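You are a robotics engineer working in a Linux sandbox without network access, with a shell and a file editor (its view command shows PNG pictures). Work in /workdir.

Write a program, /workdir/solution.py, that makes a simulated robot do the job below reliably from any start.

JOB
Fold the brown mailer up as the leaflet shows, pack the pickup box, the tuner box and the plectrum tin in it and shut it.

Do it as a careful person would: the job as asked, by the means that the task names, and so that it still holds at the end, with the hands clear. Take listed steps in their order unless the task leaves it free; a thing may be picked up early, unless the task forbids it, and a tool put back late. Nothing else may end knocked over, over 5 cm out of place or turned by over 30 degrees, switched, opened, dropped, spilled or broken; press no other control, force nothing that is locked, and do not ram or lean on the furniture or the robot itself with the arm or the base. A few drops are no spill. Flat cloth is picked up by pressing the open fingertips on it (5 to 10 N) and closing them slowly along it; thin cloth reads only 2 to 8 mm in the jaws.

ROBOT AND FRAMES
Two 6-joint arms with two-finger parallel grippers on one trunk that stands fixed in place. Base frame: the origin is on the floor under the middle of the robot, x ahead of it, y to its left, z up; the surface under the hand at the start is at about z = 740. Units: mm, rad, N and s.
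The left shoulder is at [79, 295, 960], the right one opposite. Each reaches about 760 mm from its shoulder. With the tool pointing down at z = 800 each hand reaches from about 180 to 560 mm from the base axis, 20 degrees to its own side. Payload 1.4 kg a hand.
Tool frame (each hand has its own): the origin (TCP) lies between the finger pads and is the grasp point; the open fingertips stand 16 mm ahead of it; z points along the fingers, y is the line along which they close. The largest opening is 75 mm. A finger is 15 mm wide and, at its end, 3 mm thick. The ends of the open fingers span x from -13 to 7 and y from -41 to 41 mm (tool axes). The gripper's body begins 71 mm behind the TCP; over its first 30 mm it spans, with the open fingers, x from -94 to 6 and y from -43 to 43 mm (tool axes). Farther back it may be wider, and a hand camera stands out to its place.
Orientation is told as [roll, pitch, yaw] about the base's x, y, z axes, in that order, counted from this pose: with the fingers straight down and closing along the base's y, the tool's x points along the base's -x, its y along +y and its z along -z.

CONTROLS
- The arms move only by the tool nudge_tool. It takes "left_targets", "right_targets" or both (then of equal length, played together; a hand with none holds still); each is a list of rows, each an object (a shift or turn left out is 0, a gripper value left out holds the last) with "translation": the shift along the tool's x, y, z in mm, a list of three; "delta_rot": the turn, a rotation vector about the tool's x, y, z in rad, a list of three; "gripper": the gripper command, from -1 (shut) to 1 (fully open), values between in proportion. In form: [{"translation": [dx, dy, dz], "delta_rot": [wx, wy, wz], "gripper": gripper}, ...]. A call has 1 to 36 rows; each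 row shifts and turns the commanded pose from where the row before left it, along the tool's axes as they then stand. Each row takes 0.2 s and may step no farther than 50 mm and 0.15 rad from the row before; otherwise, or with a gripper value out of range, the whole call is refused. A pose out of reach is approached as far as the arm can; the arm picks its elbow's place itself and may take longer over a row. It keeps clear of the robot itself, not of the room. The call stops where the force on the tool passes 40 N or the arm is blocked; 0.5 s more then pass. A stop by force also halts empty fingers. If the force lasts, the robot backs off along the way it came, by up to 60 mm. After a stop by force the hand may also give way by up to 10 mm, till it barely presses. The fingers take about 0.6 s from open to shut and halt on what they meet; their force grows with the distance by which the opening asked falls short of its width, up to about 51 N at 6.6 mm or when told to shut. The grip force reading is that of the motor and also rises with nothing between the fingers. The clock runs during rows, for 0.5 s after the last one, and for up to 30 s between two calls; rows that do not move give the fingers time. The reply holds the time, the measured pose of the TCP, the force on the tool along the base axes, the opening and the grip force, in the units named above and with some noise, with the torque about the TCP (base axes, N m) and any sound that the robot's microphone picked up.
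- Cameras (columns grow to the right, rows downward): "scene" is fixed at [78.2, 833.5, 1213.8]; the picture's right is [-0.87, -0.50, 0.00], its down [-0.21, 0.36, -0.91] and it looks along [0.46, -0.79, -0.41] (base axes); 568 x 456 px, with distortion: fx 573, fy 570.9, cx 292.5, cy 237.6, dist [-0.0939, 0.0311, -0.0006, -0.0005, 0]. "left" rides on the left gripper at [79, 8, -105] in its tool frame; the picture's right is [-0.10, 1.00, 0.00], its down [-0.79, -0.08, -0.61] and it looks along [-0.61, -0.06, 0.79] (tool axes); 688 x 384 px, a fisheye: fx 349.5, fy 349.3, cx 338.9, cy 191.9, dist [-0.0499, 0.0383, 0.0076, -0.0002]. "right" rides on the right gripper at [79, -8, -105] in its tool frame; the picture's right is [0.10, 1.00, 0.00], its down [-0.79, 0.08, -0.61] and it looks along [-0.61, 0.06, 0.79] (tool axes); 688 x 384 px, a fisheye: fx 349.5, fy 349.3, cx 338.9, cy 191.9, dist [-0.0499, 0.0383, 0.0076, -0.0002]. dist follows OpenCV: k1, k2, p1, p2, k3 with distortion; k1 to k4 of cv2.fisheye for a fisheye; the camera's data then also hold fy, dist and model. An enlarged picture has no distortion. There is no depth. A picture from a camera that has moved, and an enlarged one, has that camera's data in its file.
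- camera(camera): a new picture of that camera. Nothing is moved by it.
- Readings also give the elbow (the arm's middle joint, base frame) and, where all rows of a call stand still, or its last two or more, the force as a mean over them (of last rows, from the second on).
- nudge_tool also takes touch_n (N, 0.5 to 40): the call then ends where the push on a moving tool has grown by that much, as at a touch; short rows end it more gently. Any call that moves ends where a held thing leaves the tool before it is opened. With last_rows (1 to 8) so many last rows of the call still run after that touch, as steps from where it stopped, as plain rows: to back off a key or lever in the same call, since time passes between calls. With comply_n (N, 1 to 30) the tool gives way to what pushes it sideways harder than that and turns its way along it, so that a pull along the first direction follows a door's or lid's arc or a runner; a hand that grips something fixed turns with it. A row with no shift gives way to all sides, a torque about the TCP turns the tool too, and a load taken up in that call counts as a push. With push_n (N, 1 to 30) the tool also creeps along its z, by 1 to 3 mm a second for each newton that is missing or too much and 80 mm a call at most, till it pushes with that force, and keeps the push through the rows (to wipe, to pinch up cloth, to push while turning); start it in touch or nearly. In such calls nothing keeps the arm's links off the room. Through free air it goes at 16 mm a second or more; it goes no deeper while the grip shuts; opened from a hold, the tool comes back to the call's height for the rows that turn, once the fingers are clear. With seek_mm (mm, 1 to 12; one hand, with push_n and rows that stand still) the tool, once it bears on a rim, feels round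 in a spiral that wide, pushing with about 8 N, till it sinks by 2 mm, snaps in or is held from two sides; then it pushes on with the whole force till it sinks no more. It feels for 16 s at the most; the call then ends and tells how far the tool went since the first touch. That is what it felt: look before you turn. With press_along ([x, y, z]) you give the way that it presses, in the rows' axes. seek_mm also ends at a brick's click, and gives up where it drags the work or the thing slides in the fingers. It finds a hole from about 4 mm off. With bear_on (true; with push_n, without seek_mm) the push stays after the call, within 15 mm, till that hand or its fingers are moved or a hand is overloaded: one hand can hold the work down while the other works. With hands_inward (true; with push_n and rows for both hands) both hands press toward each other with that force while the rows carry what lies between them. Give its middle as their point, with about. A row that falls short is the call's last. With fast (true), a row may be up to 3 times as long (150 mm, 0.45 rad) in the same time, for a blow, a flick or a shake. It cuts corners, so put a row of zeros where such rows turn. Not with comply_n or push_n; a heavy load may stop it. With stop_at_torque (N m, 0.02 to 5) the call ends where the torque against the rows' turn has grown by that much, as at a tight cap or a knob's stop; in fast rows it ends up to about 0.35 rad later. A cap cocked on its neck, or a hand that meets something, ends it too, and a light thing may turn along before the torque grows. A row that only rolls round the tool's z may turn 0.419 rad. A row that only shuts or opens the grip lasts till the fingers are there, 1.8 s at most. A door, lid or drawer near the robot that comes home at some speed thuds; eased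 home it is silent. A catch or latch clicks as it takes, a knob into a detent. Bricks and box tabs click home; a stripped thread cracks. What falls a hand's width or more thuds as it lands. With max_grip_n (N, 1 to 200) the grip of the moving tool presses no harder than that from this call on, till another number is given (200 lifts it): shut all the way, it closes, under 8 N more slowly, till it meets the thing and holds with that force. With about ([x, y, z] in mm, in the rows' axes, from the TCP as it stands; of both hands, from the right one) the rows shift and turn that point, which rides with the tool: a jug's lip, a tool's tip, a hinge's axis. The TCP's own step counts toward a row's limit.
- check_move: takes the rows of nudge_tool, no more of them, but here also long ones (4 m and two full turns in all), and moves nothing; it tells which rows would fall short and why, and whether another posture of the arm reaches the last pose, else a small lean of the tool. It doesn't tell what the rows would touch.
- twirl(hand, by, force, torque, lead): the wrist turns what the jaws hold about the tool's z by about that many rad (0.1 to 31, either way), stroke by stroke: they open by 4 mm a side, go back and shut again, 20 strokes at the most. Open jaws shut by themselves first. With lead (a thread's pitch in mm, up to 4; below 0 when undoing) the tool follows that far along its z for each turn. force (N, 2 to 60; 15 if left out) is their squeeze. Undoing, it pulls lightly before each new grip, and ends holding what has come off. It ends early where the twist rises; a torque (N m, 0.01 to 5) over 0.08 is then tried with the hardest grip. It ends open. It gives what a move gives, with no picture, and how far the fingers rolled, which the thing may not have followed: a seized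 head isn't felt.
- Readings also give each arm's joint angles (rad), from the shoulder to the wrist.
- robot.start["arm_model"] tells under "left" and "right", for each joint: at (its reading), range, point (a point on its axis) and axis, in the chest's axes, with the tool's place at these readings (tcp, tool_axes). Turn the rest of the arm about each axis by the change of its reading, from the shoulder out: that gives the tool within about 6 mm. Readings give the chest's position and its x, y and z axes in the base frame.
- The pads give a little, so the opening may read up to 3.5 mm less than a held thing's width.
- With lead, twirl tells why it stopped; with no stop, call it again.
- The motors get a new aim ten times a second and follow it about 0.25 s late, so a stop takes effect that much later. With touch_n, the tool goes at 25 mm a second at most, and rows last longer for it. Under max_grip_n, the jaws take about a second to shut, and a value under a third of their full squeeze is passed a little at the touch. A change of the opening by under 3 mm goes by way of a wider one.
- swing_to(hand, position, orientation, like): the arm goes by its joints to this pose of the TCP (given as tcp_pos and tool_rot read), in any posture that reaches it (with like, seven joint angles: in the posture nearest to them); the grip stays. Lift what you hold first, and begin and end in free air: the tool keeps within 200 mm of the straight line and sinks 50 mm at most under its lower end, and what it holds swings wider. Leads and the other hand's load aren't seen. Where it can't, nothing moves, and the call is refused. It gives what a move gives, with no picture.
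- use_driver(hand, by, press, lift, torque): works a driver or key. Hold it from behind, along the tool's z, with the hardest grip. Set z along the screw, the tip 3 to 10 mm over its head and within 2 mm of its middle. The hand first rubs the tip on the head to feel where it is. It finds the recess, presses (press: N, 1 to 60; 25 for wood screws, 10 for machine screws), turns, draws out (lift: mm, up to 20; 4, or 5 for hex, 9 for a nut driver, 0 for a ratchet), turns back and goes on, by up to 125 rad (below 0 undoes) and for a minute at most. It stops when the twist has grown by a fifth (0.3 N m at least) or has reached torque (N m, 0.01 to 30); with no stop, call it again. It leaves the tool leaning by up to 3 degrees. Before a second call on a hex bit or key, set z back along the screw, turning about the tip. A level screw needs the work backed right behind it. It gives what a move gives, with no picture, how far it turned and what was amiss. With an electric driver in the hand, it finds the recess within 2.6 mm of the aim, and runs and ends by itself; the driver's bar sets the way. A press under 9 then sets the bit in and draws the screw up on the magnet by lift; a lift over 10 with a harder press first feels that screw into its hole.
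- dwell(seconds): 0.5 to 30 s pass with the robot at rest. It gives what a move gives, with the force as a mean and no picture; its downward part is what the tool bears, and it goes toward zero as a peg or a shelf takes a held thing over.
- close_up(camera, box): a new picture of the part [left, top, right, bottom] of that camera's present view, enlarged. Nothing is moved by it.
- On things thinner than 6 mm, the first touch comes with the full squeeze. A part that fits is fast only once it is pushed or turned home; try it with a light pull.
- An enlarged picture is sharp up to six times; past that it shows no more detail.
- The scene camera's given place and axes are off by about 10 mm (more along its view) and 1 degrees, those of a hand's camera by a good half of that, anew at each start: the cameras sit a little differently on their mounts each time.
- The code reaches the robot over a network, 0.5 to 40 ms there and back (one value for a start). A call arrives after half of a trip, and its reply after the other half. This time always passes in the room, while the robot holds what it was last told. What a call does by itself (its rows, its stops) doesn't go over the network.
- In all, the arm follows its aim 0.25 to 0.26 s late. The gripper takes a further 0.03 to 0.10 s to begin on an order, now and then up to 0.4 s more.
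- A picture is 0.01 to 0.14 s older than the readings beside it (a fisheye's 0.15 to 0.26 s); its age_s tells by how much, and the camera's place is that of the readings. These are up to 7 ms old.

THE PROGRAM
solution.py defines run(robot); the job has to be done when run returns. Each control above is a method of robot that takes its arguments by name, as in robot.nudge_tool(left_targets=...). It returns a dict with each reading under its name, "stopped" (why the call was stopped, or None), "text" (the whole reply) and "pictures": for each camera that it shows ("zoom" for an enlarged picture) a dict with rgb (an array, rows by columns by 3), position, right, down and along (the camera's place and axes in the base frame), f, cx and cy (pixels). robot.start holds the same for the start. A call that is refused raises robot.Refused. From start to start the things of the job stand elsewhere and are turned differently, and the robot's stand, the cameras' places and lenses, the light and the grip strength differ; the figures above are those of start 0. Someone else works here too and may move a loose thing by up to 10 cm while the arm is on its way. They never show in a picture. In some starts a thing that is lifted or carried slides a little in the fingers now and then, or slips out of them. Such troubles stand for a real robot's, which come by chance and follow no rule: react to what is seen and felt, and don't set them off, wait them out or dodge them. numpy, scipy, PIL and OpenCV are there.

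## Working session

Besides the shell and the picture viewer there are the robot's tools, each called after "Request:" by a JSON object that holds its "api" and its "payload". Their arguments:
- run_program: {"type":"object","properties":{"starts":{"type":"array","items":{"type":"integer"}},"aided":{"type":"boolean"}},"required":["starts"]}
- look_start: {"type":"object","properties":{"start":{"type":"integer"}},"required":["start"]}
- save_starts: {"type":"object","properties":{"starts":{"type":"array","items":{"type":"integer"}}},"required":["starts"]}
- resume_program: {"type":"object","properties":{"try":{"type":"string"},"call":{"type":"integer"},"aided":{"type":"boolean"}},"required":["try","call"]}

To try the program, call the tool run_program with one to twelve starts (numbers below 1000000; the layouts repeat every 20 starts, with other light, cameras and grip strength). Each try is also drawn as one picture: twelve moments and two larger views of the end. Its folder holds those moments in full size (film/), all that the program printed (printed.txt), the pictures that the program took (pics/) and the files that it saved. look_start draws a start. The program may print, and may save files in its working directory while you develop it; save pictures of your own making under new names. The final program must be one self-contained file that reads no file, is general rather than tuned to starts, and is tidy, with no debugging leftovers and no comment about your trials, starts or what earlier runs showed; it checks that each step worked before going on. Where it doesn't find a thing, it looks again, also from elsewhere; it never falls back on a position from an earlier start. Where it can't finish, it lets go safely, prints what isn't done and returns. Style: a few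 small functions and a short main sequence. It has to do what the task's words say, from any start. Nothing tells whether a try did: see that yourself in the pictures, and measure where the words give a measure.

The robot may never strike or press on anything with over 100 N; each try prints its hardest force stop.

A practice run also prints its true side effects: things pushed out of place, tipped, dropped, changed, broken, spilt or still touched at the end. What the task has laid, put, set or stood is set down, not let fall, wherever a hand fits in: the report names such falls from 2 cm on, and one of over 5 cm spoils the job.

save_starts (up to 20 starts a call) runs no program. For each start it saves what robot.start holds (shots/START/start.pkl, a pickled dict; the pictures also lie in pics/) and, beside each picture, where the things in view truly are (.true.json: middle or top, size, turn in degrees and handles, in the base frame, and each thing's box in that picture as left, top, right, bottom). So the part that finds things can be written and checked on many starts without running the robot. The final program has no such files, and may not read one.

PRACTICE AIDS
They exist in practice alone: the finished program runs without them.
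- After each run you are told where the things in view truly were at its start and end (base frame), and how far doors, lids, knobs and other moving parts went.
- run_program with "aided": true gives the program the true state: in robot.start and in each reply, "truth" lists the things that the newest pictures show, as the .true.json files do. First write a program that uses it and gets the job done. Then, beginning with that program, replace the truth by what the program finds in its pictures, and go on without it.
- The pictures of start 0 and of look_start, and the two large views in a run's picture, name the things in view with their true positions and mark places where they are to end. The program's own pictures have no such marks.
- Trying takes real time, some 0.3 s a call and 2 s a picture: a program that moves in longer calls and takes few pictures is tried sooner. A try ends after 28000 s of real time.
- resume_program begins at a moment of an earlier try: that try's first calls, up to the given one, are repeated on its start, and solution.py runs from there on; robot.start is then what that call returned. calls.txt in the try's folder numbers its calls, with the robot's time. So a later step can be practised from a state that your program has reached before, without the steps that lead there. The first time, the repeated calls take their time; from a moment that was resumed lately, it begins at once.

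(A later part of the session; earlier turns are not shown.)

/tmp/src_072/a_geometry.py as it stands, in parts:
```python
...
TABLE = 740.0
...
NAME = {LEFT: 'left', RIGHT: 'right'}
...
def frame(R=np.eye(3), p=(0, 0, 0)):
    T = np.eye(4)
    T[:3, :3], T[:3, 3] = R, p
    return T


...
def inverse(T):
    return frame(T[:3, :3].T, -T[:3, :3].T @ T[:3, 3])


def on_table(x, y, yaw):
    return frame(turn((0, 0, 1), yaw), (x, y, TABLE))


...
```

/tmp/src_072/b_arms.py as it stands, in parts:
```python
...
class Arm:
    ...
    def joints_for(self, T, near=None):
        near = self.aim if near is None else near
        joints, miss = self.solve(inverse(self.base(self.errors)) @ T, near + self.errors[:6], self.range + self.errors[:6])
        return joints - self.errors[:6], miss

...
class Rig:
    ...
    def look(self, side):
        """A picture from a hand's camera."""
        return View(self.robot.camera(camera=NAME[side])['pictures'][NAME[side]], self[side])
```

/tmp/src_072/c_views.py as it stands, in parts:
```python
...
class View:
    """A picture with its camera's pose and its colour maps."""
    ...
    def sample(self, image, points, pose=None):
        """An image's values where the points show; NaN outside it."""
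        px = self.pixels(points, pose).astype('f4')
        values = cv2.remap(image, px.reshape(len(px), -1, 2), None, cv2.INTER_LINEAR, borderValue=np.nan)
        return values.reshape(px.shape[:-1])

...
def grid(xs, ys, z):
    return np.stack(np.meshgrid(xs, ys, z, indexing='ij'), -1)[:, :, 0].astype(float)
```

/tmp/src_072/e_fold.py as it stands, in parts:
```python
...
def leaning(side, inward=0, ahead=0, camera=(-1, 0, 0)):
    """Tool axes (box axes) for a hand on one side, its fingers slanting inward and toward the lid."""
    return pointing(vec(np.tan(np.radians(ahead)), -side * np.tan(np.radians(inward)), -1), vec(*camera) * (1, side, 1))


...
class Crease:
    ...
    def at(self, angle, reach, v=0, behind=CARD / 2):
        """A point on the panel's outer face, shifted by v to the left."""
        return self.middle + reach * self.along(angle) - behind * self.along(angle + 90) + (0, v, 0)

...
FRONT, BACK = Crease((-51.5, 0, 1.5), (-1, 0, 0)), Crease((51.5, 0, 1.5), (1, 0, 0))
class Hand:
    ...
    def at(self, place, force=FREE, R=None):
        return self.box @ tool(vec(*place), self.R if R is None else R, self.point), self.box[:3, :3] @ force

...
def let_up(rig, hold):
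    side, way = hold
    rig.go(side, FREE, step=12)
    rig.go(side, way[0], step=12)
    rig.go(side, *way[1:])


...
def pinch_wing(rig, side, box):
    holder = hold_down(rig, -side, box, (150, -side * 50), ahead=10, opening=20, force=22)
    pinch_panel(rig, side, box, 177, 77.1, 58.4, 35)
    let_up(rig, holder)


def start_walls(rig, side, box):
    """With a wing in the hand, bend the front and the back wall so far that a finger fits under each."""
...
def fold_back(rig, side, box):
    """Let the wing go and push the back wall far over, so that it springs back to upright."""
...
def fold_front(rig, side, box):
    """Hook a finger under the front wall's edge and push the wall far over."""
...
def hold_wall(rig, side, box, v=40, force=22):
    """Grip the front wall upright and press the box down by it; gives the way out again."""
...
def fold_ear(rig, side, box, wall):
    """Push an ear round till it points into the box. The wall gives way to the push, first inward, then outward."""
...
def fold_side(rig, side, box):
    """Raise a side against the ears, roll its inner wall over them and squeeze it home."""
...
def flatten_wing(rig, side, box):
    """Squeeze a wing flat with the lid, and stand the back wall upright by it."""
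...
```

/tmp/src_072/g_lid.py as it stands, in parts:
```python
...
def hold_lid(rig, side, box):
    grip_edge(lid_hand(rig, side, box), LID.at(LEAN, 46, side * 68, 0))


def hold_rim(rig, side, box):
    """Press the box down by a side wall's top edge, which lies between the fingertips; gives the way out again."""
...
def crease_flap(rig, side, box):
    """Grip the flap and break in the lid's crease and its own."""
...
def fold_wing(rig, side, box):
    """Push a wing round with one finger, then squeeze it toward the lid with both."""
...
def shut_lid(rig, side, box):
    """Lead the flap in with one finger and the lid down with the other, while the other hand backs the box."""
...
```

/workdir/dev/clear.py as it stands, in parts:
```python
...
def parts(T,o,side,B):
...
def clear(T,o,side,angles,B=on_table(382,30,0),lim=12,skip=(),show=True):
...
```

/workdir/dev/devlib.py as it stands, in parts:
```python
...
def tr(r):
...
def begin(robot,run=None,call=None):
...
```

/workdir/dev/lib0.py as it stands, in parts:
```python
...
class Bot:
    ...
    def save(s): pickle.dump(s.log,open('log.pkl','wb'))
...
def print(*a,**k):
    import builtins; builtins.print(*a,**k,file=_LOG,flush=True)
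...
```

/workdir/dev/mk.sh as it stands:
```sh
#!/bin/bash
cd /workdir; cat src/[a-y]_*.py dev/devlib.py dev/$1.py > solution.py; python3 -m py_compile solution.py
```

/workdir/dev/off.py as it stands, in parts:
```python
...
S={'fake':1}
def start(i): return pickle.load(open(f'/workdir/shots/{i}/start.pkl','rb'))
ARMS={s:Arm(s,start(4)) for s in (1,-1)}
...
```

View /tmp/g.png

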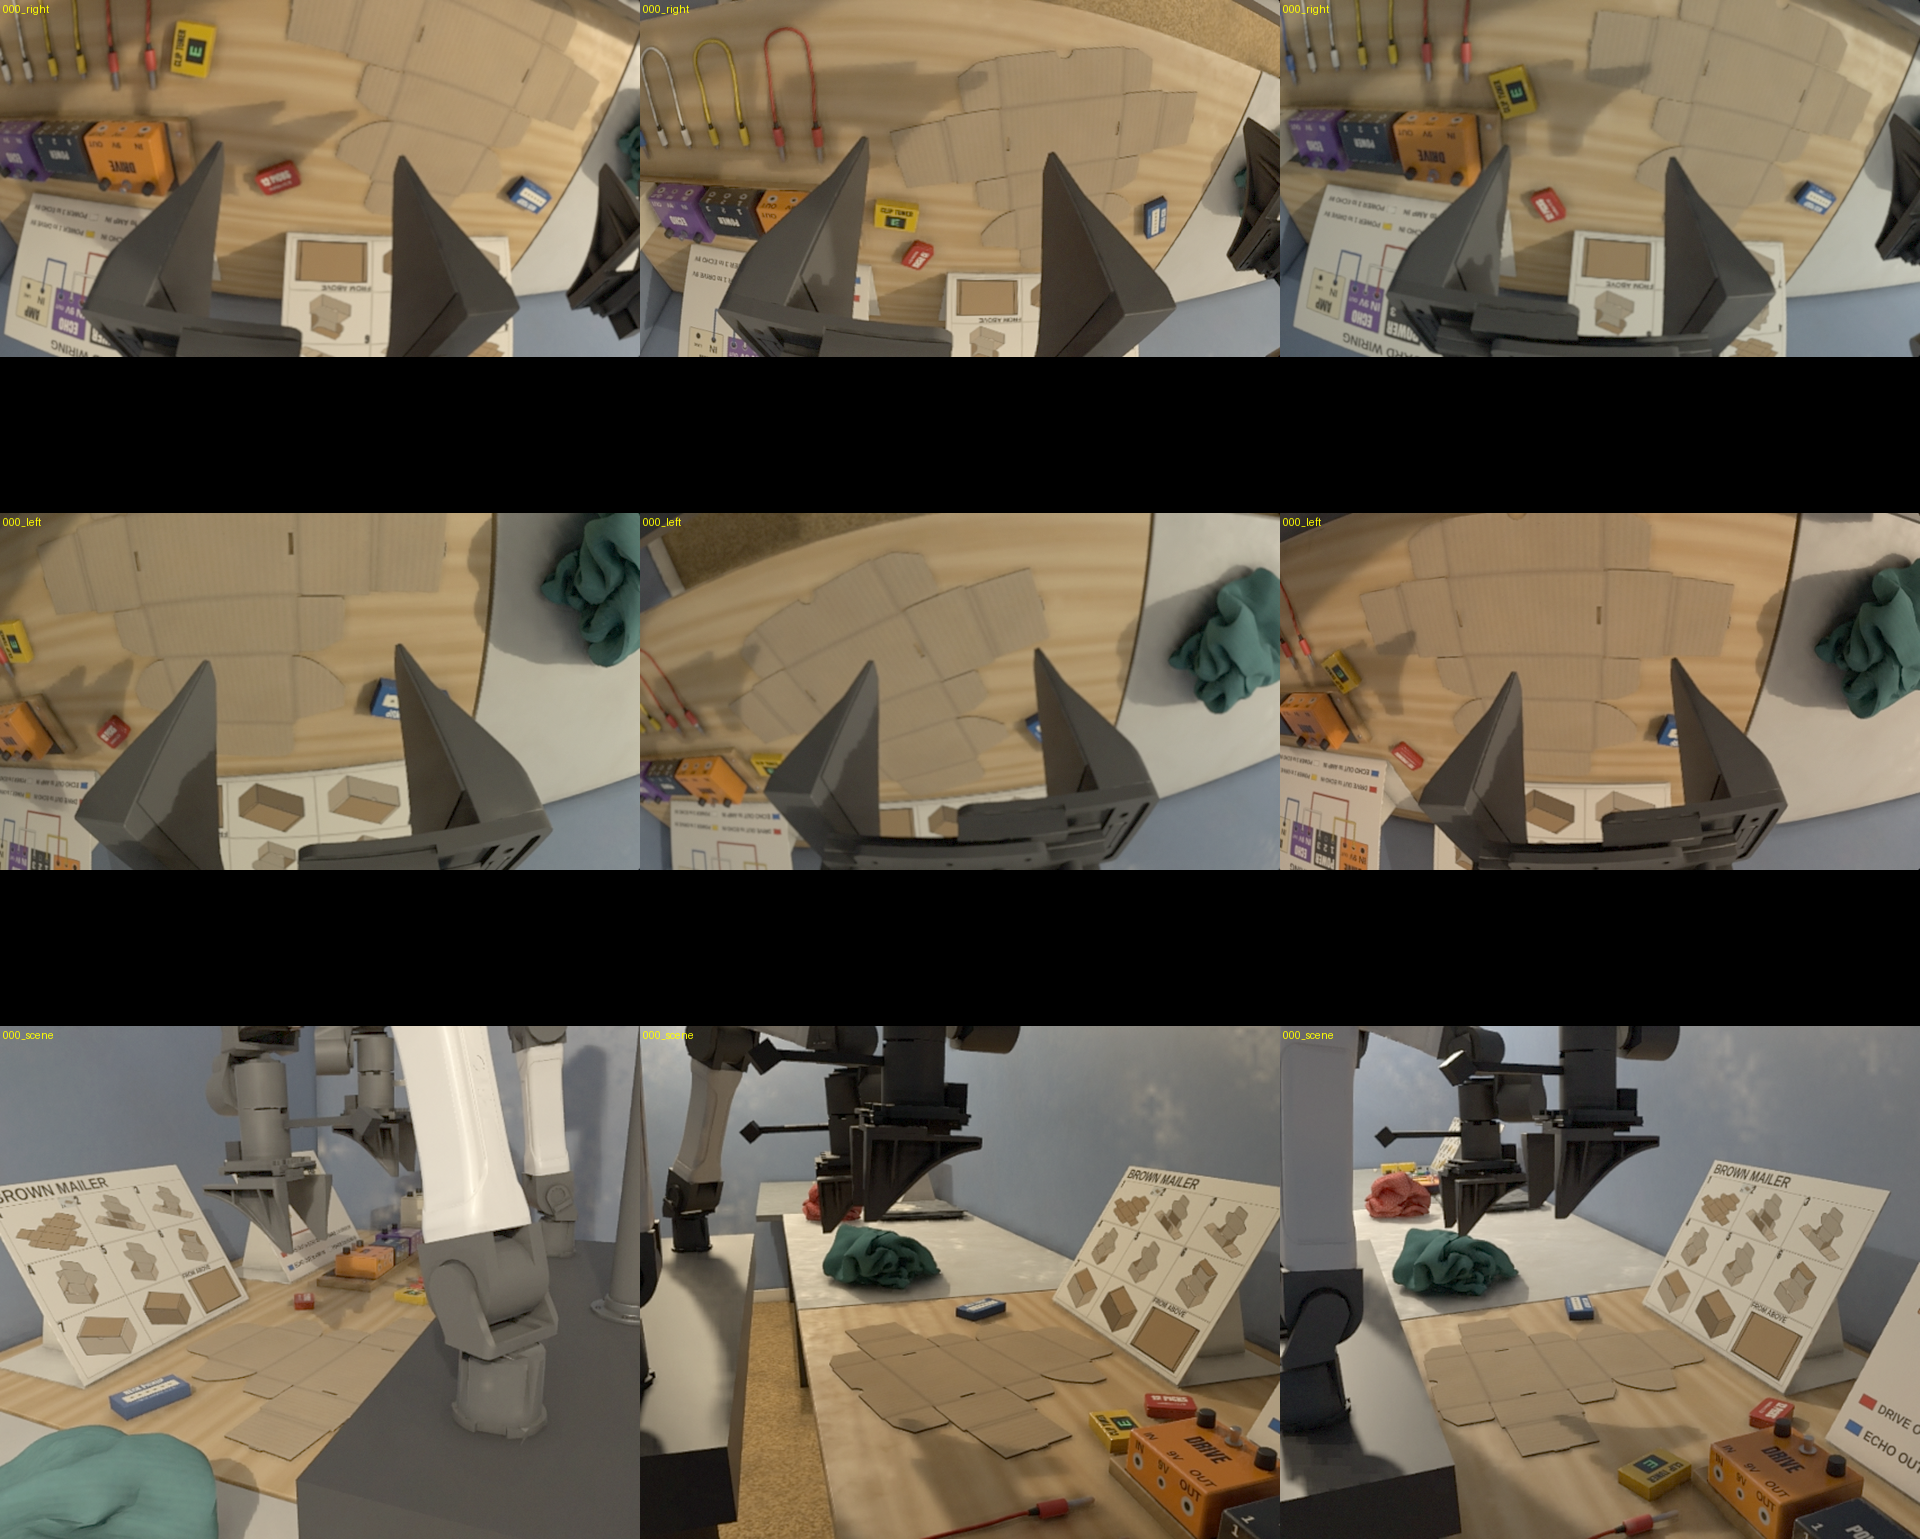

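```bash
cd /workdir; cat > /tmp/r2.py <<'E'
import sys; sys.path.insert(0,'/workdir/dev')
import clear
from clear import *
G=clear.G
class A_:
    width=3
    def __init__(s): s.goal=np.eye(4)
    @property
    def pose(s): return s.goal
class Rec:
    def __init__(s): s.a={1:A_(),-1:A_()}; s.o={1:0,-1:0}; s.L=[]; s.reply={'left_grasp_force':0,'right_grasp_force':0}; s.robot=s; s.step=''
    def dwell(s,**k): pass
    def take(s,r): pass
    def __getitem__(s,k): return s.a[k]
    def go(s,side,*path,tag='',**k): s.move({side:path},tag=tag)
    def move(s,paths,tag='',**k):
        for side,path in paths.items():
            for w in path:
                T=None
                for p in w if isinstance(w,tuple) else (w,):
                    if np.ndim(p)==2: T=p
                    elif np.ndim(p)==0: s.o[side]=p
                if T is not None: s.a[side].goal=T; s.L.append((s.step,tag,side,T,s.o[side]))
def chain(B,s=-1):
    r=Rec()
    for name,f in (('wing',lambda:pinch_wing(r,s,B)),('start',lambda:start_walls(r,s,B)),('back',lambda:fold_back(r,s,B)),('front',lambda:fold_front(r,s,B)),
       ('hwall',lambda:let_up(r,hold_wall(r,-s,B))),('fear',lambda:fold_ear(r,s,B,FRONT)),('bear',lambda:fold_ear(r,s,B,BACK)),('flat',lambda:flatten_wing(r,s,B)),('side',lambda:fold_side(r,s,B)),
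       ('hlid',lambda:hold_lid(r,-s,B)),('lwing',lambda:fold_wing(r,s,B)),('rim',lambda:hold_rim(r,-s,B)),('flap',lambda:crease_flap(r,s,B)),('shut',lambda:shut_lid(r,s,B))):
        r.step=name; f()
    return r.L
if __name__=='__main__':
  for x in (345,382):
    for y in (-100,-50,0,50,100):
        B=on_table(x,y,0); out={}
        for st,tag,side,T,o in chain(B):
            m=ARM[side].joints_for(T,ARM[side].at)[1]
            if m>2: out[st]=max(out.get(st,0),round(m))
        print(x,y,out)
  B=on_table(382,0,0); Hm={}
  for st,tag,side,T,o in chain(B):
    P=np.vstack(list(parts(inverse(B)@T,o,side,B)[0].values())); P=P*[1,-1 if side<0 else 1,1]
    H=Hm.setdefault(st,np.full((22,18),999.))
    i=((P[:,0]+150)//20).astype(int); j=((P[:,1]-100)//20).astype(int); k=(i>=0)&(i<22)&(j>=0)&(j<18)
    np.minimum.at(H,(i[k],j[k]),P[k,2])
  for grp in (('wing','start','back'),('front','fear','bear','flat','side'),('hlid','lwing','rim','flap','shut','hwall')):
    H=np.min([Hm[g] for g in grp],0); print(grp); print('   v',*[f'{100+20*j:3d}' for j in range(18)])
    for i in range(21,-1,-1):
        if H[i].min()<130: print(f'{-150+20*i:4d}',*[f'{h:3.0f}' if h<130 else '  .' for h in H[i]])
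E
python3 /tmp/r2.py
```

```text
Traceback (most recent call last):
  File "/tmp/r2.py", line 4, in <module>
    G=clear.G
      ^^^^^^^
AttributeError: 'function' object has no attribute 'G'
```

```bash
cd /workdir; sed -i '/^G=clear.G/d' /tmp/r2.py; python3 /tmp/r2.py; cp /tmp/r2.py dev/rec.py
```

```text
345 -100 {'lwing': 18, 'flap': 24}
345 -50 {'lwing': 3, 'flap': 25}
345 0 {'flap': 16}
345 50 {'flat': 3, 'flap': 13}
345 100 {'fear': 5, 'bear': 7, 'flat': 18, 'hlid': 10, 'flap': 8}
382 -100 {'wing': 75, 'start': 67, 'back': 77, 'lwing': 19, 'flap': 19}
382 -50 {'wing': 63, 'start': 49, 'back': 61, 'lwing': 5, 'flap': 11}
382 0 {'wing': 47, 'start': 2, 'flap': 11}
382 50 {'wing': 49, 'start': 49, 'flap': 8}
382 100 {'wing': 73, 'start': 73, 'back': 48, 'flat': 13, 'hlid': 10, 'flap': 3}
('wing', 'start', 'back')
   v 100 120 140 160 180 200 220 240 260 280 300 320 340 360 380 400 420 440
 270   .  90  74  57  41  35  40  82 106 116   .   .   .   .   .   .   .   .
 250 106  85  70  37  31  31  40  73  82 106   .   .   .   .   .   .   .   .
 230  98  63  46  33  27  30  40  73  82 106   .   .   .   .   .   .   .   .
 210  57  45  23  17  20  30  40  73  82 106   .   .   .   .   .   .   .   .
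 190  31  11   5   9  20  30  40  73  82 106   .   .   .   .   .   .   .   .
 170   5  -1  -1   9  20  30  40  73  82 106   .   .   .   .   .   .   .   .
 150  42  49  43  40  51  63  73  73  82 106   .   .   .   .   .   .   .   .
 130  73  80  83  76  70  92 100 108   .   .   .   .   .   .   .   .   .   .
 110  70  75  72  75  98  97 100 108   .   .   .   .   .   .   .   .   .   .
  90  70  67  67  70  94  82  76  82 103 127   .   .   .   .   .   .   .   .
  70  62  64  67  70  94  82  76  82 103 127   .   .   .   .   .   .   .   .
  50  54  64  67  70 108 101 115 116 110 127   .   .   .   .   .   .   .   .
  30  54  64  67  70 108  98 113   .   .   .   .   .   .   .   .   .   .   .
  10  54  64  67  70 103  93 108 127   .   .   .   .   .   .   .   .   .   .
 -10  54  64  67  70  92  83  96   .   .   .   .   .   .   .   .   .   .   .
 -30 107  85  75  70  77  56  79   .   .   .   .   .   .   .   .   .   .   .
 -50 101  85  75  70  59  57  61   .   .   .   .   .   .   .   .   .   .   .
 -70  98  92  81  72  64  64  64   .   .   .   .   .   .   .   .   .   .   .
 -90  77  75  81  72  70  71   .   .   .   .   .   .   .   .   .   .   .   .
-110  65  63  89  81  84   .   .   .   .   .   .   .   .   .   .   .   .   .
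-130  74  75 116 116 117   .   .   .   .   .   .   .   .   .   .   .   .   .
-150  95   .   .   .   .   .   .   .   .   .   .   .   .   .   .   .   .   .
('front', 'fear', 'bear', 'flat', 'side')
   v 100 120 140 160 180 200 220 240 260 280 300 320 340 360 380 400 420 440
 150   .   .   .   .   .   .   . 129   .   .   .   .   .   .   .   .   .   .
 130   .   .   .   .  80  66  52  49  55  72  97   .   .   .   .   .   .   .
 110 114 105 100  92  51  40  36  43  42  68  96 105  94 102 113   .   .   .
  90 104  31  32  36  43  40  34  39  41  63  91 104  94  92  93 117   .   .
  70  29  26  31  35  41  39  35  33  39  58  76  73  79  95  99 129   .   .
  50  32  29  34  31  44  41  37  40  37  31  35  43  79  98 105   .   .   .
  30  30  31  34  31  43  42  38  36  34  28  35  43  79 101 109   .   .   .
  10  31  36  34  31  44  40  34  24  18  22  35  43  79 102 116   .   .   .
 -10  56  51  45  47  31  17  11   6  12  22  35  43  79 104 123   .   .   .
 -30  32  34  37  44  23   5  -1   2  12  22  35  43  79   .   .   .   .   .
 -50  30  31  37  45  23   5  -1   2  12  22  35  43  79   .   .   .   .   .
 -70  33  29  35  41  46  46  43  42  53  82  84 100   .   .   .   .   .   .
 -90  30  26  32  36  42  43  40  39  45  63  91 100   .   .   .   .   .   .
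-110  98  40  42  44  46  47  51  44  52  50  82  76  88 124   .   .   .   .
-130  97  83  71  67  75  64  55  60  60  73  82  76  88 124   .   .   .   .
-150  87  84  74  75  79  85  83 107 129   .   .   .   .   .   .   .   .   .
('hlid', 'lwing', 'rim', 'flap', 'shut', 'hwall')
   v 100 120 140 160 180 200 220 240 260 280 300 320 340 360 380 400 420 440
 130   .   . 126 128 122 123   .   .   .   .   .   .   .   .   .   .   .   .
 110 109 112 120 109 115 124   .  91  72  79  71  73  82   .   .   .   .   .
  90 112 117  95  74  70  82 111  92  73  79  73  74  83 129   .   .   .   .
  70 112 100  72  74  70  75  71  75  75  82  74  76  85 128   .   .   .   .
  50 112  86  70  74  70  76  73  77  77  86 117 121 121 130   .   .   .   .
  30  75  65  70  74  70  79  79  79  85  96   .   .   .   .   .   .   .   .
  10  60  65  70  74  70  82  91  81  88  97   .   .   .   .   .   .   .   .
 -10  60  65  70  74  70  82  84  83  92   .   .   .   .   .   .   .   .   .
 -30 105 126 119  83  66  72  85  87  98   .   .   .   .   .   .   .   .   .
 -50 105 126 119  83  66  72  87  94 103 116 125   .   .   .   .   .   .   .
 -70 105 121 119  83  66  72  93 101 117 119 126   .   .   .   .   .   .   .
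 -90 105 123  97  84  67  73  94 125 122 126   .   .   .   .   .   .   .   .
-110 105 128  93  95  99 103 115 125   .   .   .   .   .   .   .   .   .   .
-130 107   .   . 106 110   .   .   .   .   .   .   .   .   .   .   .   .   .
```

```bash
cd /workdir; cat > /tmp/col.py <<'E'
import sys; sys.path.insert(0,'/workdir/dev')
from clear import *
import json
from PIL import Image
im=np.full((900,900,3),255,'u1')
for i in range(20):
    st=pickle.load(open(f'/workdir/shots/{i}/start.pkl','rb'))
    for cam in('left','right'):
        v=View(st['pictures'][cam])
        ground = grid(np.arange(230, 520, 4), np.arange(-200, 240, 4), TABLE)
        w,r=v.sample(v.warmth,ground),v.sample(v.redness,ground); b=w>np.nanpercentile(w,85)-.35
        w0,r0=np.median(w[b]),np.median(r[b])
        if i<6: print(i,cam,round(w0,2),round(r0,2))
        k=np.random.rand(*v.warmth.shape)<.08
        X=np.clip(((v.warmth[k]-w0)*220+450).astype(int),0,899); Y=np.clip((650-(v.redness[k]-r0)*400).astype(int),0,899)
        im[Y,X]=v.picture['rgb'][k]
for t in np.arange(-2,2.1,.5):
    cv2.putText(im,f'{t:.1f}',(int(450+220*t)-12,890),0,.5,(0,0,0)); cv2.putText(im,f'{t:.1f}',(0,int(650-400*t)+4),0,.5,(0,0,0))
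Image.fromarray(im).save('/tmp/g.png')
E
python3 /tmp/col.py
```

```text
0 left 0.57 0.22
0 right 0.62 0.27
1 left 0.52 0.23
1 right 0.53 0.26
2 left 0.59 0.27
2 right 0.55 0.23
3 left 0.57 0.25
3 right 0.46 0.17
4 left 0.57 0.26
4 right 0.58 0.28
5 left 0.55 0.24
5 right 0.62 0.29
```

View /tmp/g.png

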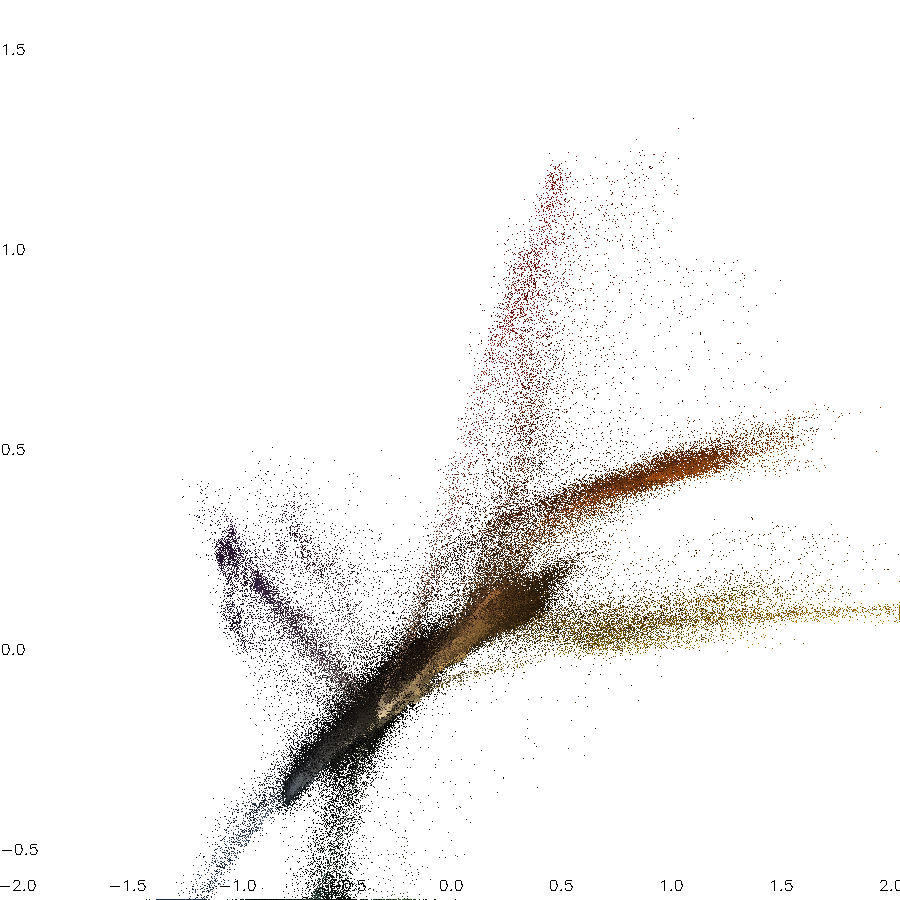

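```bash
cd /workdir; cat >> dev/devlib.py <<'E'

def pack_view(v):
    return dict(picture=v.picture,pose=v.pose,side=v.arm.side if v.arm else 0)
E
cat > dev/e26.py <<'E'
@guarded
def run(robot):
    rig=begin(robot); V=[]; T={}
    for x,y,z,ahead in ((330,230,965,0),(420,230,960,15),(420,120,960,15),(300,120,975,-8)):
        rig.move({s:[(frame(leaning(s,0,ahead),(x,s*y,z)),75)] for s in NAME},rest=1,tag='scan')
        for s in NAME: V.append(pack_view(rig.look(s))); tr(rig.robot.last)
    pickle.dump(dict(V=V,TR=TR,box=S['box'],errors={s:rig[s].errors for s in NAME}),open('views.pkl','wb'))
E
dev/mk.sh e26
```

```text
(no output)
```

Request:
{"api": "run_program", "payload": {"starts": [0,1,2,3,5,7,9,11,12,13,14,17], "aided": true}}

```text
start 0: the program ran to its end; ended at 60 s after 42 calls; force stops 0; side effects: none; picture: runs/073_start0/film.png
truly, at the start (base frame, mm): brown mailer middle [378.0, 131.0, 741.0], turned -112.0 degrees; pickup box middle [510.0, 378.0, 749.0], turned -94.0 degrees; brown mailer inside top [382.0, 129.0, 743.0], turned -112.0 degrees; tuner box middle [480.0, -163.0, 748.0], turned -37.0 degrees; plectrum tin middle [357.0, -183.0, 748.0], turned -171.0 degrees; brown mailer right inner wall middle [304.0, -51.0, 741.0], turned to -0.0 degrees (shut 90.0, open 0.0); brown mailer left front ear middle [341.0, 262.0, 741.0], turned to -0.0 degrees (shut 90.0, open 0.0); brown mailer right wall top middle [318.0, -17.0, 741.0], turned to -0.0 degrees (shut 90.0, open 0.0); brown mailer front wall middle [299.0, 163.0, 741.0], turned to 0.0 degrees (shut 90.0, open 0.0); brown mailer right outer wall middle [332.0, 17.0, 741.0], turned to 0.0 degrees (shut 90.0, open 0.0); brown mailer left outer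 wall middle [425.0, 244.0, 741.0], turned to -0.0 degrees (shut 90.0, open 0.0); brown mailer right back ear middle [415.0, -1.0, 741.0], turned to 0.0 degrees (shut 90.0, open 0.0); brown mailer left wall top middle [439.0, 279.0, 741.0], turned to -0.0 degrees (shut 90.0, open 0.0); brown mailer right front ear middle [260.0, 63.0, 741.0], turned to -0.0 degrees (shut 90.0, open 0.0); brown mailer left inner wall middle [453.0, 312.0, 741.0], turned to -0.0 degrees (shut 90.0, open 0.0); brown mailer left back ear middle [497.0, 198.0, 741.0], turned to 0.0 degrees (shut 90.0, open 0.0)
truly, at the end (base frame, mm): brown mailer middle [378.0, 131.0, 741.0], turned -112.0 degrees; pickup box middle [510.0, 378.0, 749.0], turned -94.0 degrees; brown mailer inside top [382.0, 129.0, 743.0], turned -112.0 degrees; tuner box middle [480.0, -163.0, 748.0], turned -37.0 degrees; plectrum tin middle [357.0, -183.0, 748.0], turned -171.0 degrees; brown mailer front wall middle [299.0, 163.0, 741.0], turned to 0.0 degrees (shut 90.0, open 0.0); brown mailer right inner wall middle [304.0, -51.0, 741.0], turned to -0.0 degrees (shut 90.0, open 0.0); brown mailer right front ear middle [260.0, 63.0, 741.0], turned to -0.0 degrees (shut 90.0, open 0.0); brown mailer right wall top middle [318.0, -17.0, 741.0], turned to -0.0 degrees (shut 90.0, open 0.0); brown mailer right outer wall middle [332.0, 17.0, 741.0], turned to 0.0 degrees (shut 90.0, open 0.0); brown mailer left front ear middle [341.0, 262.0, 741.0], turned to -0.0 degrees (shut 90.0, open 0.0); brown mailer back wall middle [457.0, 98.0, 741.0], turned to -0.0 degrees (shut 90.0, open 0.0); brown mailer right back ear middle [415.0, -1.0, 741.0], turned to 0.0 degrees (shut 90.0, open 0.0); red plug middle [383.0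, -275.0, 747.0], turned -90.0 degrees; brown mailer left outer wall middle [425.0, 244.0, 741.0], turned to -0.0 degrees (shut 90.0, open 0.0); red patch lead middle [284.0, -305.0, 743.0]
truly, parts that move: brown mailer right inner wall turns from 90 (shut) to 0 (open) degrees: -0 at the start, -0 to -0 on the way, -0 at the end; brown mailer left front ear turns from 90 (shut) to 0 (open) degrees: -0 at the start, -0 to -0 on the way, -0 at the end; brown mailer right wall top turns from 90 (shut) to 0 (open) degrees: -0 at the start, -0 to -0 on the way, -0 at the end; brown mailer front wall turns from 90 (shut) to 0 (open) degrees: 0 at the start, 0 to 0 on the way, 0 at the end; brown mailer right outer wall turns from 90 (shut) to 0 (open) degrees: 0 at the start, 0 to 0 on the way, 0 at the end; brown mailer left outer wall turns from 90 (shut) to 0 (open) degrees: -0 at the start, -0 to -0 on the way, -0 at the end; brown mailer right back ear turns from 90 (shut) to 0 (open) degrees: 0 at the start, 0 to 0 on the way, 0 at the end; brown mailer left wall top turns from 90 (shut) to 0 (open) degrees: -0 at the start, -0 to -0 on the way, -0 at the end

start 1: the program ran to its end; ended at 67 s after 48 calls; force stops 0; side effects: none; picture: runs/073_start1/film.png
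truly, at the start (base frame, mm): brown mailer middle [295.0, -7.0, 741.0], turned -94.0 degrees; pickup box middle [431.0, 192.0, 749.0], turned -141.0 degrees; brown mailer inside top [299.0, -8.0, 743.0], turned -94.0 degrees; tuner box middle [381.0, -296.0, 748.0], turned -81.0 degrees; plectrum tin middle [508.0, -230.0, 748.0], turned -123.0 degrees; brown mailer right inner wall middle [280.0, -203.0, 741.0], turned to -0.0 degrees (shut 90.0, open 0.0); brown mailer right wall top middle [283.0, -167.0, 741.0], turned to -0.0 degrees (shut 90.0, open 0.0); brown mailer right back ear middle [370.0, -121.0, 741.0], turned to 0.0 degrees (shut 90.0, open 0.0); brown mailer right outer wall middle [286.0, -130.0, 741.0], turned to -0.0 degrees (shut 90.0, open 0.0); brown mailer right lid wing middle [455.0, -122.0, 741.0], turned to 0.0 degrees (shut 90.0, open 0.0); brown mailer left front ear middle [219.0, 106.0, 741.0], turned to -0.0 degrees (shut 90.0, open 0.0); brown mailer left outer wall middle [304.0, 115.0, 741.0], turned to -0.0 degrees (shut 90.0, open 0.0); brown mailer right front ear middle [203.0, -109.0, 741.0], turned to -0.0 degrees (shut 90.0, open 0.0); brown mailer front wall middle [210.0, -1.0, 741.0], turned to 0.0 degrees (shut 90.0, open 0.0); brown mailer left wall top middle [306.0, 152.0, 741.0], turned to -0.0 degrees (shut 90.0, open 0.0); brown mailer left inner wall middle [309.0, 188.0, 741.0], turned to -0.0 degrees (shut 90.0, open 0.0)
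truly, at the end (base frame, mm): brown mailer middle [295.0, -7.0, 741.0], turned -94.0 degrees; pickup box middle [431.0, 192.0, 749.0], turned -141.0 degrees; brown mailer inside top [299.0, -8.0, 743.0], turned -94.0 degrees; tuner box middle [381.0, -296.0, 748.0], turned -81.0 degrees; plectrum tin middle [508.0, -230.0, 748.0], turned -123.0 degrees; brown mailer left outer wall middle [304.0, 115.0, 741.0], turned to -0.0 degrees (shut 90.0, open 0.0); brown mailer left wall top middle [306.0, 152.0, 741.0], turned to -0.0 degrees (shut 90.0, open 0.0); brown mailer right outer wall middle [286.0, -130.0, 741.0], turned to -0.0 degrees (shut 90.0, open 0.0); brown mailer right wall top middle [283.0, -167.0, 741.0], turned to -0.0 degrees (shut 90.0, open 0.0); brown mailer left inner wall middle [309.0, 188.0, 741.0], turned to -0.0 degrees (shut 90.0, open 0.0); brown mailer right back ear middle [370.0, -121.0, 741.0], turned to 0.0 degrees (shut 90.0, open 0.0); brown mailer left front ear middle [219.0, 106.0, 741.0], turned to -0.0 degrees (shut 90.0, open 0.0); brown mailer right inner wall middle [280.0, -203.0, 741.0], turned to -0.0 degrees (shut 90.0, open 0.0); brown mailer left back ear middle [386.0, 94.0, 741.0], turned to 0.0 degrees (shut 90.0, open 0.0); brown mailer right front ear middle [203.0, -109.0, 741.0], turned to -0.0 degrees (shut 90.0, open 0.0); brown mailer back wall middle [380.0, -14.0, 741.0], turned to -0.0 degrees (shut 90.0, open 0.0)
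truly, parts that move: brown mailer right inner wall turns from 90 (shut) to 0 (open) degrees: -0 at the start, -0 to -0 on the way, -0 at the end; brown mailer right wall top turns from 90 (shut) to 0 (open) degrees: -0 at the start, -0 to -0 on the way, -0 at the end; brown mailer right back ear turns from 90 (shut) to 0 (open) degrees: 0 at the start, 0 to 0 on the way, 0 at the end; brown mailer right outer wall turns from 90 (shut) to 0 (open) degrees: -0 at the start, -0 to -0 on the way, -0 at the end; brown mailer right lid wing turns from 90 (shut) to 0 (open) degrees: 0 at the start, 0 to 0 on the way, 0 at the end; brown mailer left front ear turns from 90 (shut) to 0 (open) degrees: -0 at the start, -0 to -0 on the way, -0 at the end; brown mailer left outer wall turns from 90 (shut) to 0 (open) degrees: -0 at the start, -0 to -0 on the way, -0 at the end; brown mailer right front ear turns from 90 (shut) to 0 (open) degrees: -0 at the start, -0 to -0 on the way, -0 at the end

start 2: the program ran to its end; ended at 62 s after 46 calls; force stops 0; side effects: none; picture: runs/073_start2/film.png
truly, at the start (base frame, mm): brown mailer middle [373.0, 4.0, 741.0], turned -57.0 degrees; pickup box middle [605.0, 321.0, 749.0], turned 54.0 degrees; brown mailer inside top [376.0, 6.0, 743.0], turned -57.0 degrees; tuner box middle [588.0, -64.0, 748.0], turned -172.0 degrees; plectrum tin middle [637.0, -169.0, 748.0], turned 138.0 degrees; brown mailer left outer wall middle [305.0, 106.0, 741.0], turned to -0.0 degrees (shut 90.0, open 0.0); brown mailer left wall top middle [284.0, 137.0, 741.0], turned to -0.0 degrees (shut 90.0, open 0.0); brown mailer right front ear middle [362.0, -132.0, 741.0], turned to -0.0 degrees (shut 90.0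, open 0.0); brown mailer left inner wall middle [264.0, 167.0, 741.0], turned to -0.0 degrees (shut 90.0, open 0.0); brown mailer front wall middle [301.0, -43.0, 741.0], turned to 0.0 degrees (shut 90.0, open 0.0); brown mailer left back ear middle [383.0, 140.0, 741.0], turned to 0.0 degrees (shut 90.0, open 0.0); brown mailer left front ear middle [243.0, 47.0, 741.0], turned to -0.0 degrees (shut 90.0, open 0.0); brown mailer right outer wall middle [440.0, -98.0, 741.0], turned to -0.0 degrees (shut 90.0, open 0.0); brown mailer right wall top middle [461.0, -130.0, 741.0], turned to -0.0 degrees (shut 90.0, open 0.0); brown mailer back wall middle [444.0, 51.0, 741.0], turned to -0.0 degrees (shut 90.0, open 0.0); brown mailer left lid wing middle [457.0, 182.0, 741.0], turned to 0.0 degrees (shut 90.0, open 0.0)
truly, at the end (base frame, mm): brown mailer middle [373.0, 4.0, 741.0], turned -57.0 degrees; pickup box middle [605.0, 321.0, 749.0], turned 54.0 degrees; brown mailer inside top [376.0, 6.0, 743.0], turned -57.0 degrees; tuner box middle [588.0, -64.0, 748.0], turned -172.0 degrees; plectrum tin middle [637.0, -169.0, 748.0], turned 138.0 degrees; brown mailer left outer wall middle [305.0, 106.0, 741.0], turned to -0.0 degrees (shut 90.0, open 0.0); brown mailer left wall top middle [284.0, 137.0, 741.0], turned to -0.0 degrees (shut 90.0, open 0.0); brown mailer left inner wall middle [264.0, 167.0, 741.0], turned to -0.0 degrees (shut 90.0, open 0.0); brown mailer right front ear middle [362.0, -132.0, 741.0], turned to -0.0 degrees (shut 90.0, open 0.0); brown mailer front wall middle [301.0, -43.0, 741.0], turned to 0.0 degrees (shut 90.0, open 0.0); brown mailer left back ear middle [383.0, 140.0, 741.0], turned to 0.0 degrees (shut 90.0, open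 0.0); brown mailer left front ear middle [243.0, 47.0, 741.0], turned to -0.0 degrees (shut 90.0, open 0.0); brown mailer right outer wall middle [440.0, -98.0, 741.0], turned to -0.0 degrees (shut 90.0, open 0.0); brown mailer right wall top middle [461.0, -130.0, 741.0], turned to -0.0 degrees (shut 90.0, open 0.0); brown mailer back wall middle [444.0, 51.0, 741.0], turned to -0.0 degrees (shut 90.0, open 0.0); brown mailer left lid wing middle [457.0, 182.0, 741.0], turned to 0.0 degrees (shut 90.0, open 0.0)
truly, parts that move: brown mailer left outer wall turns from 90 (shut) to 0 (open) degrees: -0 at the start, -0 to -0 on the way, -0 at the end; brown mailer left wall top turns from 90 (shut) to 0 (open) degrees: -0 at the start, -0 to -0 on the way, -0 at the end; brown mailer right front ear turns from 90 (shut) to 0 (open) degrees: -0 at the start, -0 to -0 on the way, -0 at the end; brown mailer left inner wall turns from 90 (shut) to 0 (open) degrees: -0 at the start, -0 to -0 on the way, -0 at the end; brown mailer front wall turns from 90 (shut) to 0 (open) degrees: 0 at the start, 0 to 0 on the way, 0 at the end; brown mailer left back ear turns from 90 (shut) to 0 (open) degrees: 0 at the start, 0 to 0 on the way, 0 at the end; brown mailer left front ear turns from 90 (shut) to 0 (open) degrees: -0 at the start, -0 to -0 on the way, -0 at the end; brown mailer right outer wall turns from 90 (shut) to 0 (open) degrees: -0 at the start, -0 to -0 on the way, -0 at the end

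start 3: the program ran to its end; ended at 66 s after 48 calls; force stops 0; side effects: none; picture: runs/073_start3/film.png
truly, at the start (base frame, mm): brown mailer middle [311.0, 18.0, 741.0], turned -112.0 degrees; pickup box middle [516.0, 202.0, 749.0], turned -166.0 degrees; brown mailer inside top [314.0, 17.0, 743.0], turned -112.0 degrees; tuner box middle [367.0, -304.0, 748.0], turned 29.0 degrees; plectrum tin middle [393.0, -217.0, 748.0], turned 9.0 degrees; brown mailer front wall middle [232.0, 50.0, 741.0], turned to 0.0 degrees (shut 90.0, open 0.0); brown mailer left front ear middle [273.0, 150.0, 741.0], turned to -0.0 degrees (shut 90.0, open 0.0); brown mailer left outer wall middle [357.0, 132.0, 741.0], turned to -0.0 degrees (shut 90.0, open 0.0); brown mailer right inner wall middle [237.0, -164.0, 741.0], turned to -0.0 degrees (shut 90.0, open 0.0); brown mailer right wall top middle [250.0, -130.0, 741.0], turned to -0.0 degrees (shut 90.0, open 0.0); brown mailer right outer wall middle [264.0, -95.0, 741.0], turned to -0.0 degrees (shut 90.0, open 0.0); brown mailer right back ear middle [348.0, -113.0, 741.0], turned to 0.0 degrees (shut 90.0, open 0.0); brown mailer left wall top middle [371.0, 166.0, 741.0], turned to -0.0 degrees (shut 90.0, open 0.0); brown mailer right front ear middle [192.0, -50.0, 741.0], turned to -0.0 degrees (shut 90.0, open 0.0); brown mailer back wall middle [390.0, -14.0, 741.0], turned to -0.0 degrees (shut 90.0, open 0.0); brown mailer left inner wall middle [384.0, 200.0, 741.0], turned to -0.0 degrees (shut 90.0, open 0.0)
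truly, at the end (base frame, mm): brown mailer middle [311.0, 18.0, 741.0], turned -112.0 degrees; pickup box middle [516.0, 202.0, 749.0], turned -166.0 degrees; brown mailer inside top [314.0, 17.0, 743.0], turned -112.0 degrees; tuner box middle [367.0, -304.0, 748.0], turned 29.0 degrees; plectrum tin middle [393.0, -217.0, 748.0], turned 9.0 degrees; brown mailer right back ear middle [348.0, -113.0, 741.0], turned to 0.0 degrees (shut 90.0, open 0.0); brown mailer left front ear middle [273.0, 150.0, 741.0], turned to -0.0 degrees (shut 90.0, open 0.0); brown mailer right outer wall middle [264.0, -95.0, 741.0], turned to -0.0 degrees (shut 90.0, open 0.0); brown mailer left outer wall middle [357.0, 132.0, 741.0], turned to -0.0 degrees (shut 90.0, open 0.0); brown mailer right wall top middle [250.0, -130.0, 741.0], turned to -0.0 degrees (shut 90.0, open 0.0); brown mailer left wall top middle [371.0, 166.0, 741.0], turned to -0.0 degrees (shut 90.0, open 0.0); brown mailer right inner wall middle [237.0, -164.0, 741.0], turned to -0.0 degrees (shut 90.0, open 0.0); brown mailer front wall middle [232.0, 50.0, 741.0], turned to 0.0 degrees (shut 90.0, open 0.0); brown mailer left inner wall middle [384.0, 200.0, 741.0], turned to -0.0 degrees (shut 90.0, open 0.0); brown mailer right lid wing middle [429.0, -140.0, 741.0], turned to 0.0 degrees (shut 90.0, open 0.0); brown mailer left back ear middle [429.0, 86.0, 741.0], turned to 0.0 degrees (shut 90.0, open 0.0)
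truly, parts that move: brown mailer front wall turns from 90 (shut) to 0 (open) degrees: 0 at the start, 0 to 0 on the way, 0 at the end; brown mailer left front ear turns from 90 (shut) to 0 (open) degrees: -0 at the start, -0 to -0 on the way, -0 at the end; brown mailer left outer wall turns from 90 (shut) to 0 (open) degrees: -0 at the start, -0 to -0 on the way, -0 at the end; brown mailer right inner wall turns from 90 (shut) to 0 (open) degrees: -0 at the start, -0 to -0 on the way, -0 at the end; brown mailer right wall top turns from 90 (shut) to 0 (open) degrees: -0 at the start, -0 to -0 on the way, -0 at the end; brown mailer right outer wall turns from 90 (shut) to 0 (open) degrees: -0 at the start, -0 to -0 on the way, -0 at the end; brown mailer right back ear turns from 90 (shut) to 0 (open) degrees: 0 at the start, 0 to 0 on the way, 0 at the end; brown mailer left wall top turns from 90 (shut) to 0 (open) degrees: -0 at the start, -0 to -0 on the way, -0 at the end

start 5: the program ran to its end; ended at 66 s after 48 calls; force stops 0; side effects: none; picture: runs/073_start5/film.png
truly, at the start (base frame, mm): brown mailer middle [351.0, 14.0, 741.0], turned -78.0 degrees; pickup box middle [577.0, 213.0, 749.0], turned -113.0 degrees; brown mailer inside top [355.0, 14.0, 743.0], turned -78.0 degrees; tuner box middle [424.0, -273.0, 748.0], turned -86.0 degrees; plectrum tin middle [563.0, -224.0, 748.0], turned 77.0 degrees; brown mailer left outer wall middle [325.0, 133.0, 741.0], turned to -0.0 degrees (shut 90.0, open 0.0); brown mailer left front ear middle [246.0, 101.0, 741.0], turned to -0.0 degrees (shut 90.0, open 0.0); brown mailer left wall top middle [317.0, 170.0, 741.0], turned to -0.0 degrees (shut 90.0, open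 0.0); brown mailer front wall middle [268.0, -5.0, 741.0], turned to 0.0 degrees (shut 90.0, open 0.0); brown mailer left back ear middle [410.0, 137.0, 741.0], turned to 0.0 degrees (shut 90.0, open 0.0); brown mailer back wall middle [435.0, 32.0, 741.0], turned to -0.0 degrees (shut 90.0, open 0.0); brown mailer left inner wall middle [309.0, 205.0, 741.0], turned to -0.0 degrees (shut 90.0, open 0.0); brown mailer right front ear middle [292.0, -110.0, 741.0], turned to -0.0 degrees (shut 90.0, open 0.0); brown mailer left lid wing middle [494.0, 149.0, 741.0], turned to 0.0 degrees (shut 90.0, open 0.0); brown mailer right inner wall middle [393.0, -178.0, 741.0], turned to -0.0 degrees (shut 90.0, open 0.0); brown mailer right wall top middle [385.0, -143.0, 741.0], turned to -0.0 degrees (shut 90.0, open 0.0)
truly, at the end (base frame, mm): brown mailer middle [351.0, 14.0, 741.0], turned -78.0 degrees; pickup box middle [577.0, 213.0, 749.0], turned -113.0 degrees; brown mailer inside top [355.0, 14.0, 743.0], turned -78.0 degrees; tuner box middle [424.0, -273.0, 748.0], turned -86.0 degrees; plectrum tin middle [563.0, -224.0, 748.0], turned 77.0 degrees; brown mailer left outer wall middle [325.0, 133.0, 741.0], turned to -0.0 degrees (shut 90.0, open 0.0); brown mailer right front ear middle [292.0, -110.0, 741.0], turned to -0.0 degrees (shut 90.0, open 0.0); brown mailer left wall top middle [317.0, 170.0, 741.0], turned to -0.0 degrees (shut 90.0, open 0.0); brown mailer left front ear middle [246.0, 101.0, 741.0], turned to -0.0 degrees (shut 90.0, open 0.0); brown mailer right outer wall middle [377.0, -106.0, 741.0], turned to -0.0 degrees (shut 90.0, open 0.0); brown mailer left inner wall middle [309.0, 205.0, 741.0], turned to -0.0 degrees (shut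 90.0, open 0.0); brown mailer right wall top middle [385.0, -143.0, 741.0], turned to -0.0 degrees (shut 90.0, open 0.0); brown mailer right inner wall middle [393.0, -178.0, 741.0], turned to -0.0 degrees (shut 90.0, open 0.0); brown mailer left back ear middle [410.0, 137.0, 741.0], turned to 0.0 degrees (shut 90.0, open 0.0); brown mailer front wall middle [268.0, -5.0, 741.0], turned to 0.0 degrees (shut 90.0, open 0.0); brown mailer right back ear middle [456.0, -74.0, 741.0], turned to 0.0 degrees (shut 90.0, open 0.0)
truly, parts that move: brown mailer left outer wall turns from 90 (shut) to 0 (open) degrees: -0 at the start, -0 to -0 on the way, -0 at the end; brown mailer left front ear turns from 90 (shut) to 0 (open) degrees: -0 at the start, -0 to -0 on the way, -0 at the end; brown mailer left wall top turns from 90 (shut) to 0 (open) degrees: -0 at the start, -0 to -0 on the way, -0 at the end; brown mailer front wall turns from 90 (shut) to 0 (open) degrees: 0 at the start, 0 to 0 on the way, 0 at the end; brown mailer left back ear turns from 90 (shut) to 0 (open) degrees: 0 at the start, 0 to 0 on the way, 0 at the end; brown mailer back wall turns from 90 (shut) to 0 (open) degrees: -0 at the start, -0 to -0 on the way, -0 at the end; brown mailer left inner wall turns from 90 (shut) to 0 (open) degrees: -0 at the start, -0 to -0 on the way, -0 at the end; brown mailer right front ear turns from 90 (shut) to 0 (open) degrees: -0 at the start, -0 to -0 on the way, -0 at the end

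start 7: the program ran to its end; ended at 65 s after 46 calls; force stops 0; side effects: none; picture: runs/073_start7/film.png
truly, at the start (base frame, mm): brown mailer middle [371.0, -60.0, 741.0], turned -84.0 degrees; pickup box middle [613.0, 226.0, 749.0], turned -120.0 degrees; brown mailer inside top [374.0, -60.0, 743.0], turned -84.0 degrees; tuner box middle [579.0, -242.0, 748.0], turned -23.0 degrees; plectrum tin middle [673.0, -204.0, 748.0], turned -109.0 degrees; brown mailer right outer wall middle [382.0, -182.0, 741.0], turned to -0.0 degrees (shut 90.0, open 0.0); brown mailer right wall top middle [386.0, -219.0, 741.0], turned to -0.0 degrees (shut 90.0, open 0.0); brown mailer right front ear middle [297.0, -175.0, 741.0], turned to -0.0 degrees (shut 90.0, open 0.0); brown mailer right inner wall middle [389.0, -255.0, 741.0], turned to -0.0 degrees (shut 90.0, open 0.0); brown mailer right back ear middle [465.0, -159.0, 741.0], turned to 0.0 degrees (shut 90.0, open 0.0); brown mailer front wall middle [286.0, -68.0, 741.0], turned to 0.0 degrees (shut 90.0, open 0.0); brown mailer left front ear middle [276.0, 39.0, 741.0], turned to -0.0 degrees (shut 90.0, open 0.0); brown mailer back wall middle [456.0, -52.0, 741.0], turned to -0.0 degrees (shut 90.0, open 0.0); brown mailer left wall top middle [355.0, 99.0, 741.0], turned to -0.0 degrees (shut 90.0, open 0.0); brown mailer left outer wall middle [359.0, 62.0, 741.0], turned to -0.0 degrees (shut 90.0, open 0.0); brown mailer left inner wall middle [352.0, 135.0, 741.0], turned to -0.0 degrees (shut 90.0, open 0.0)
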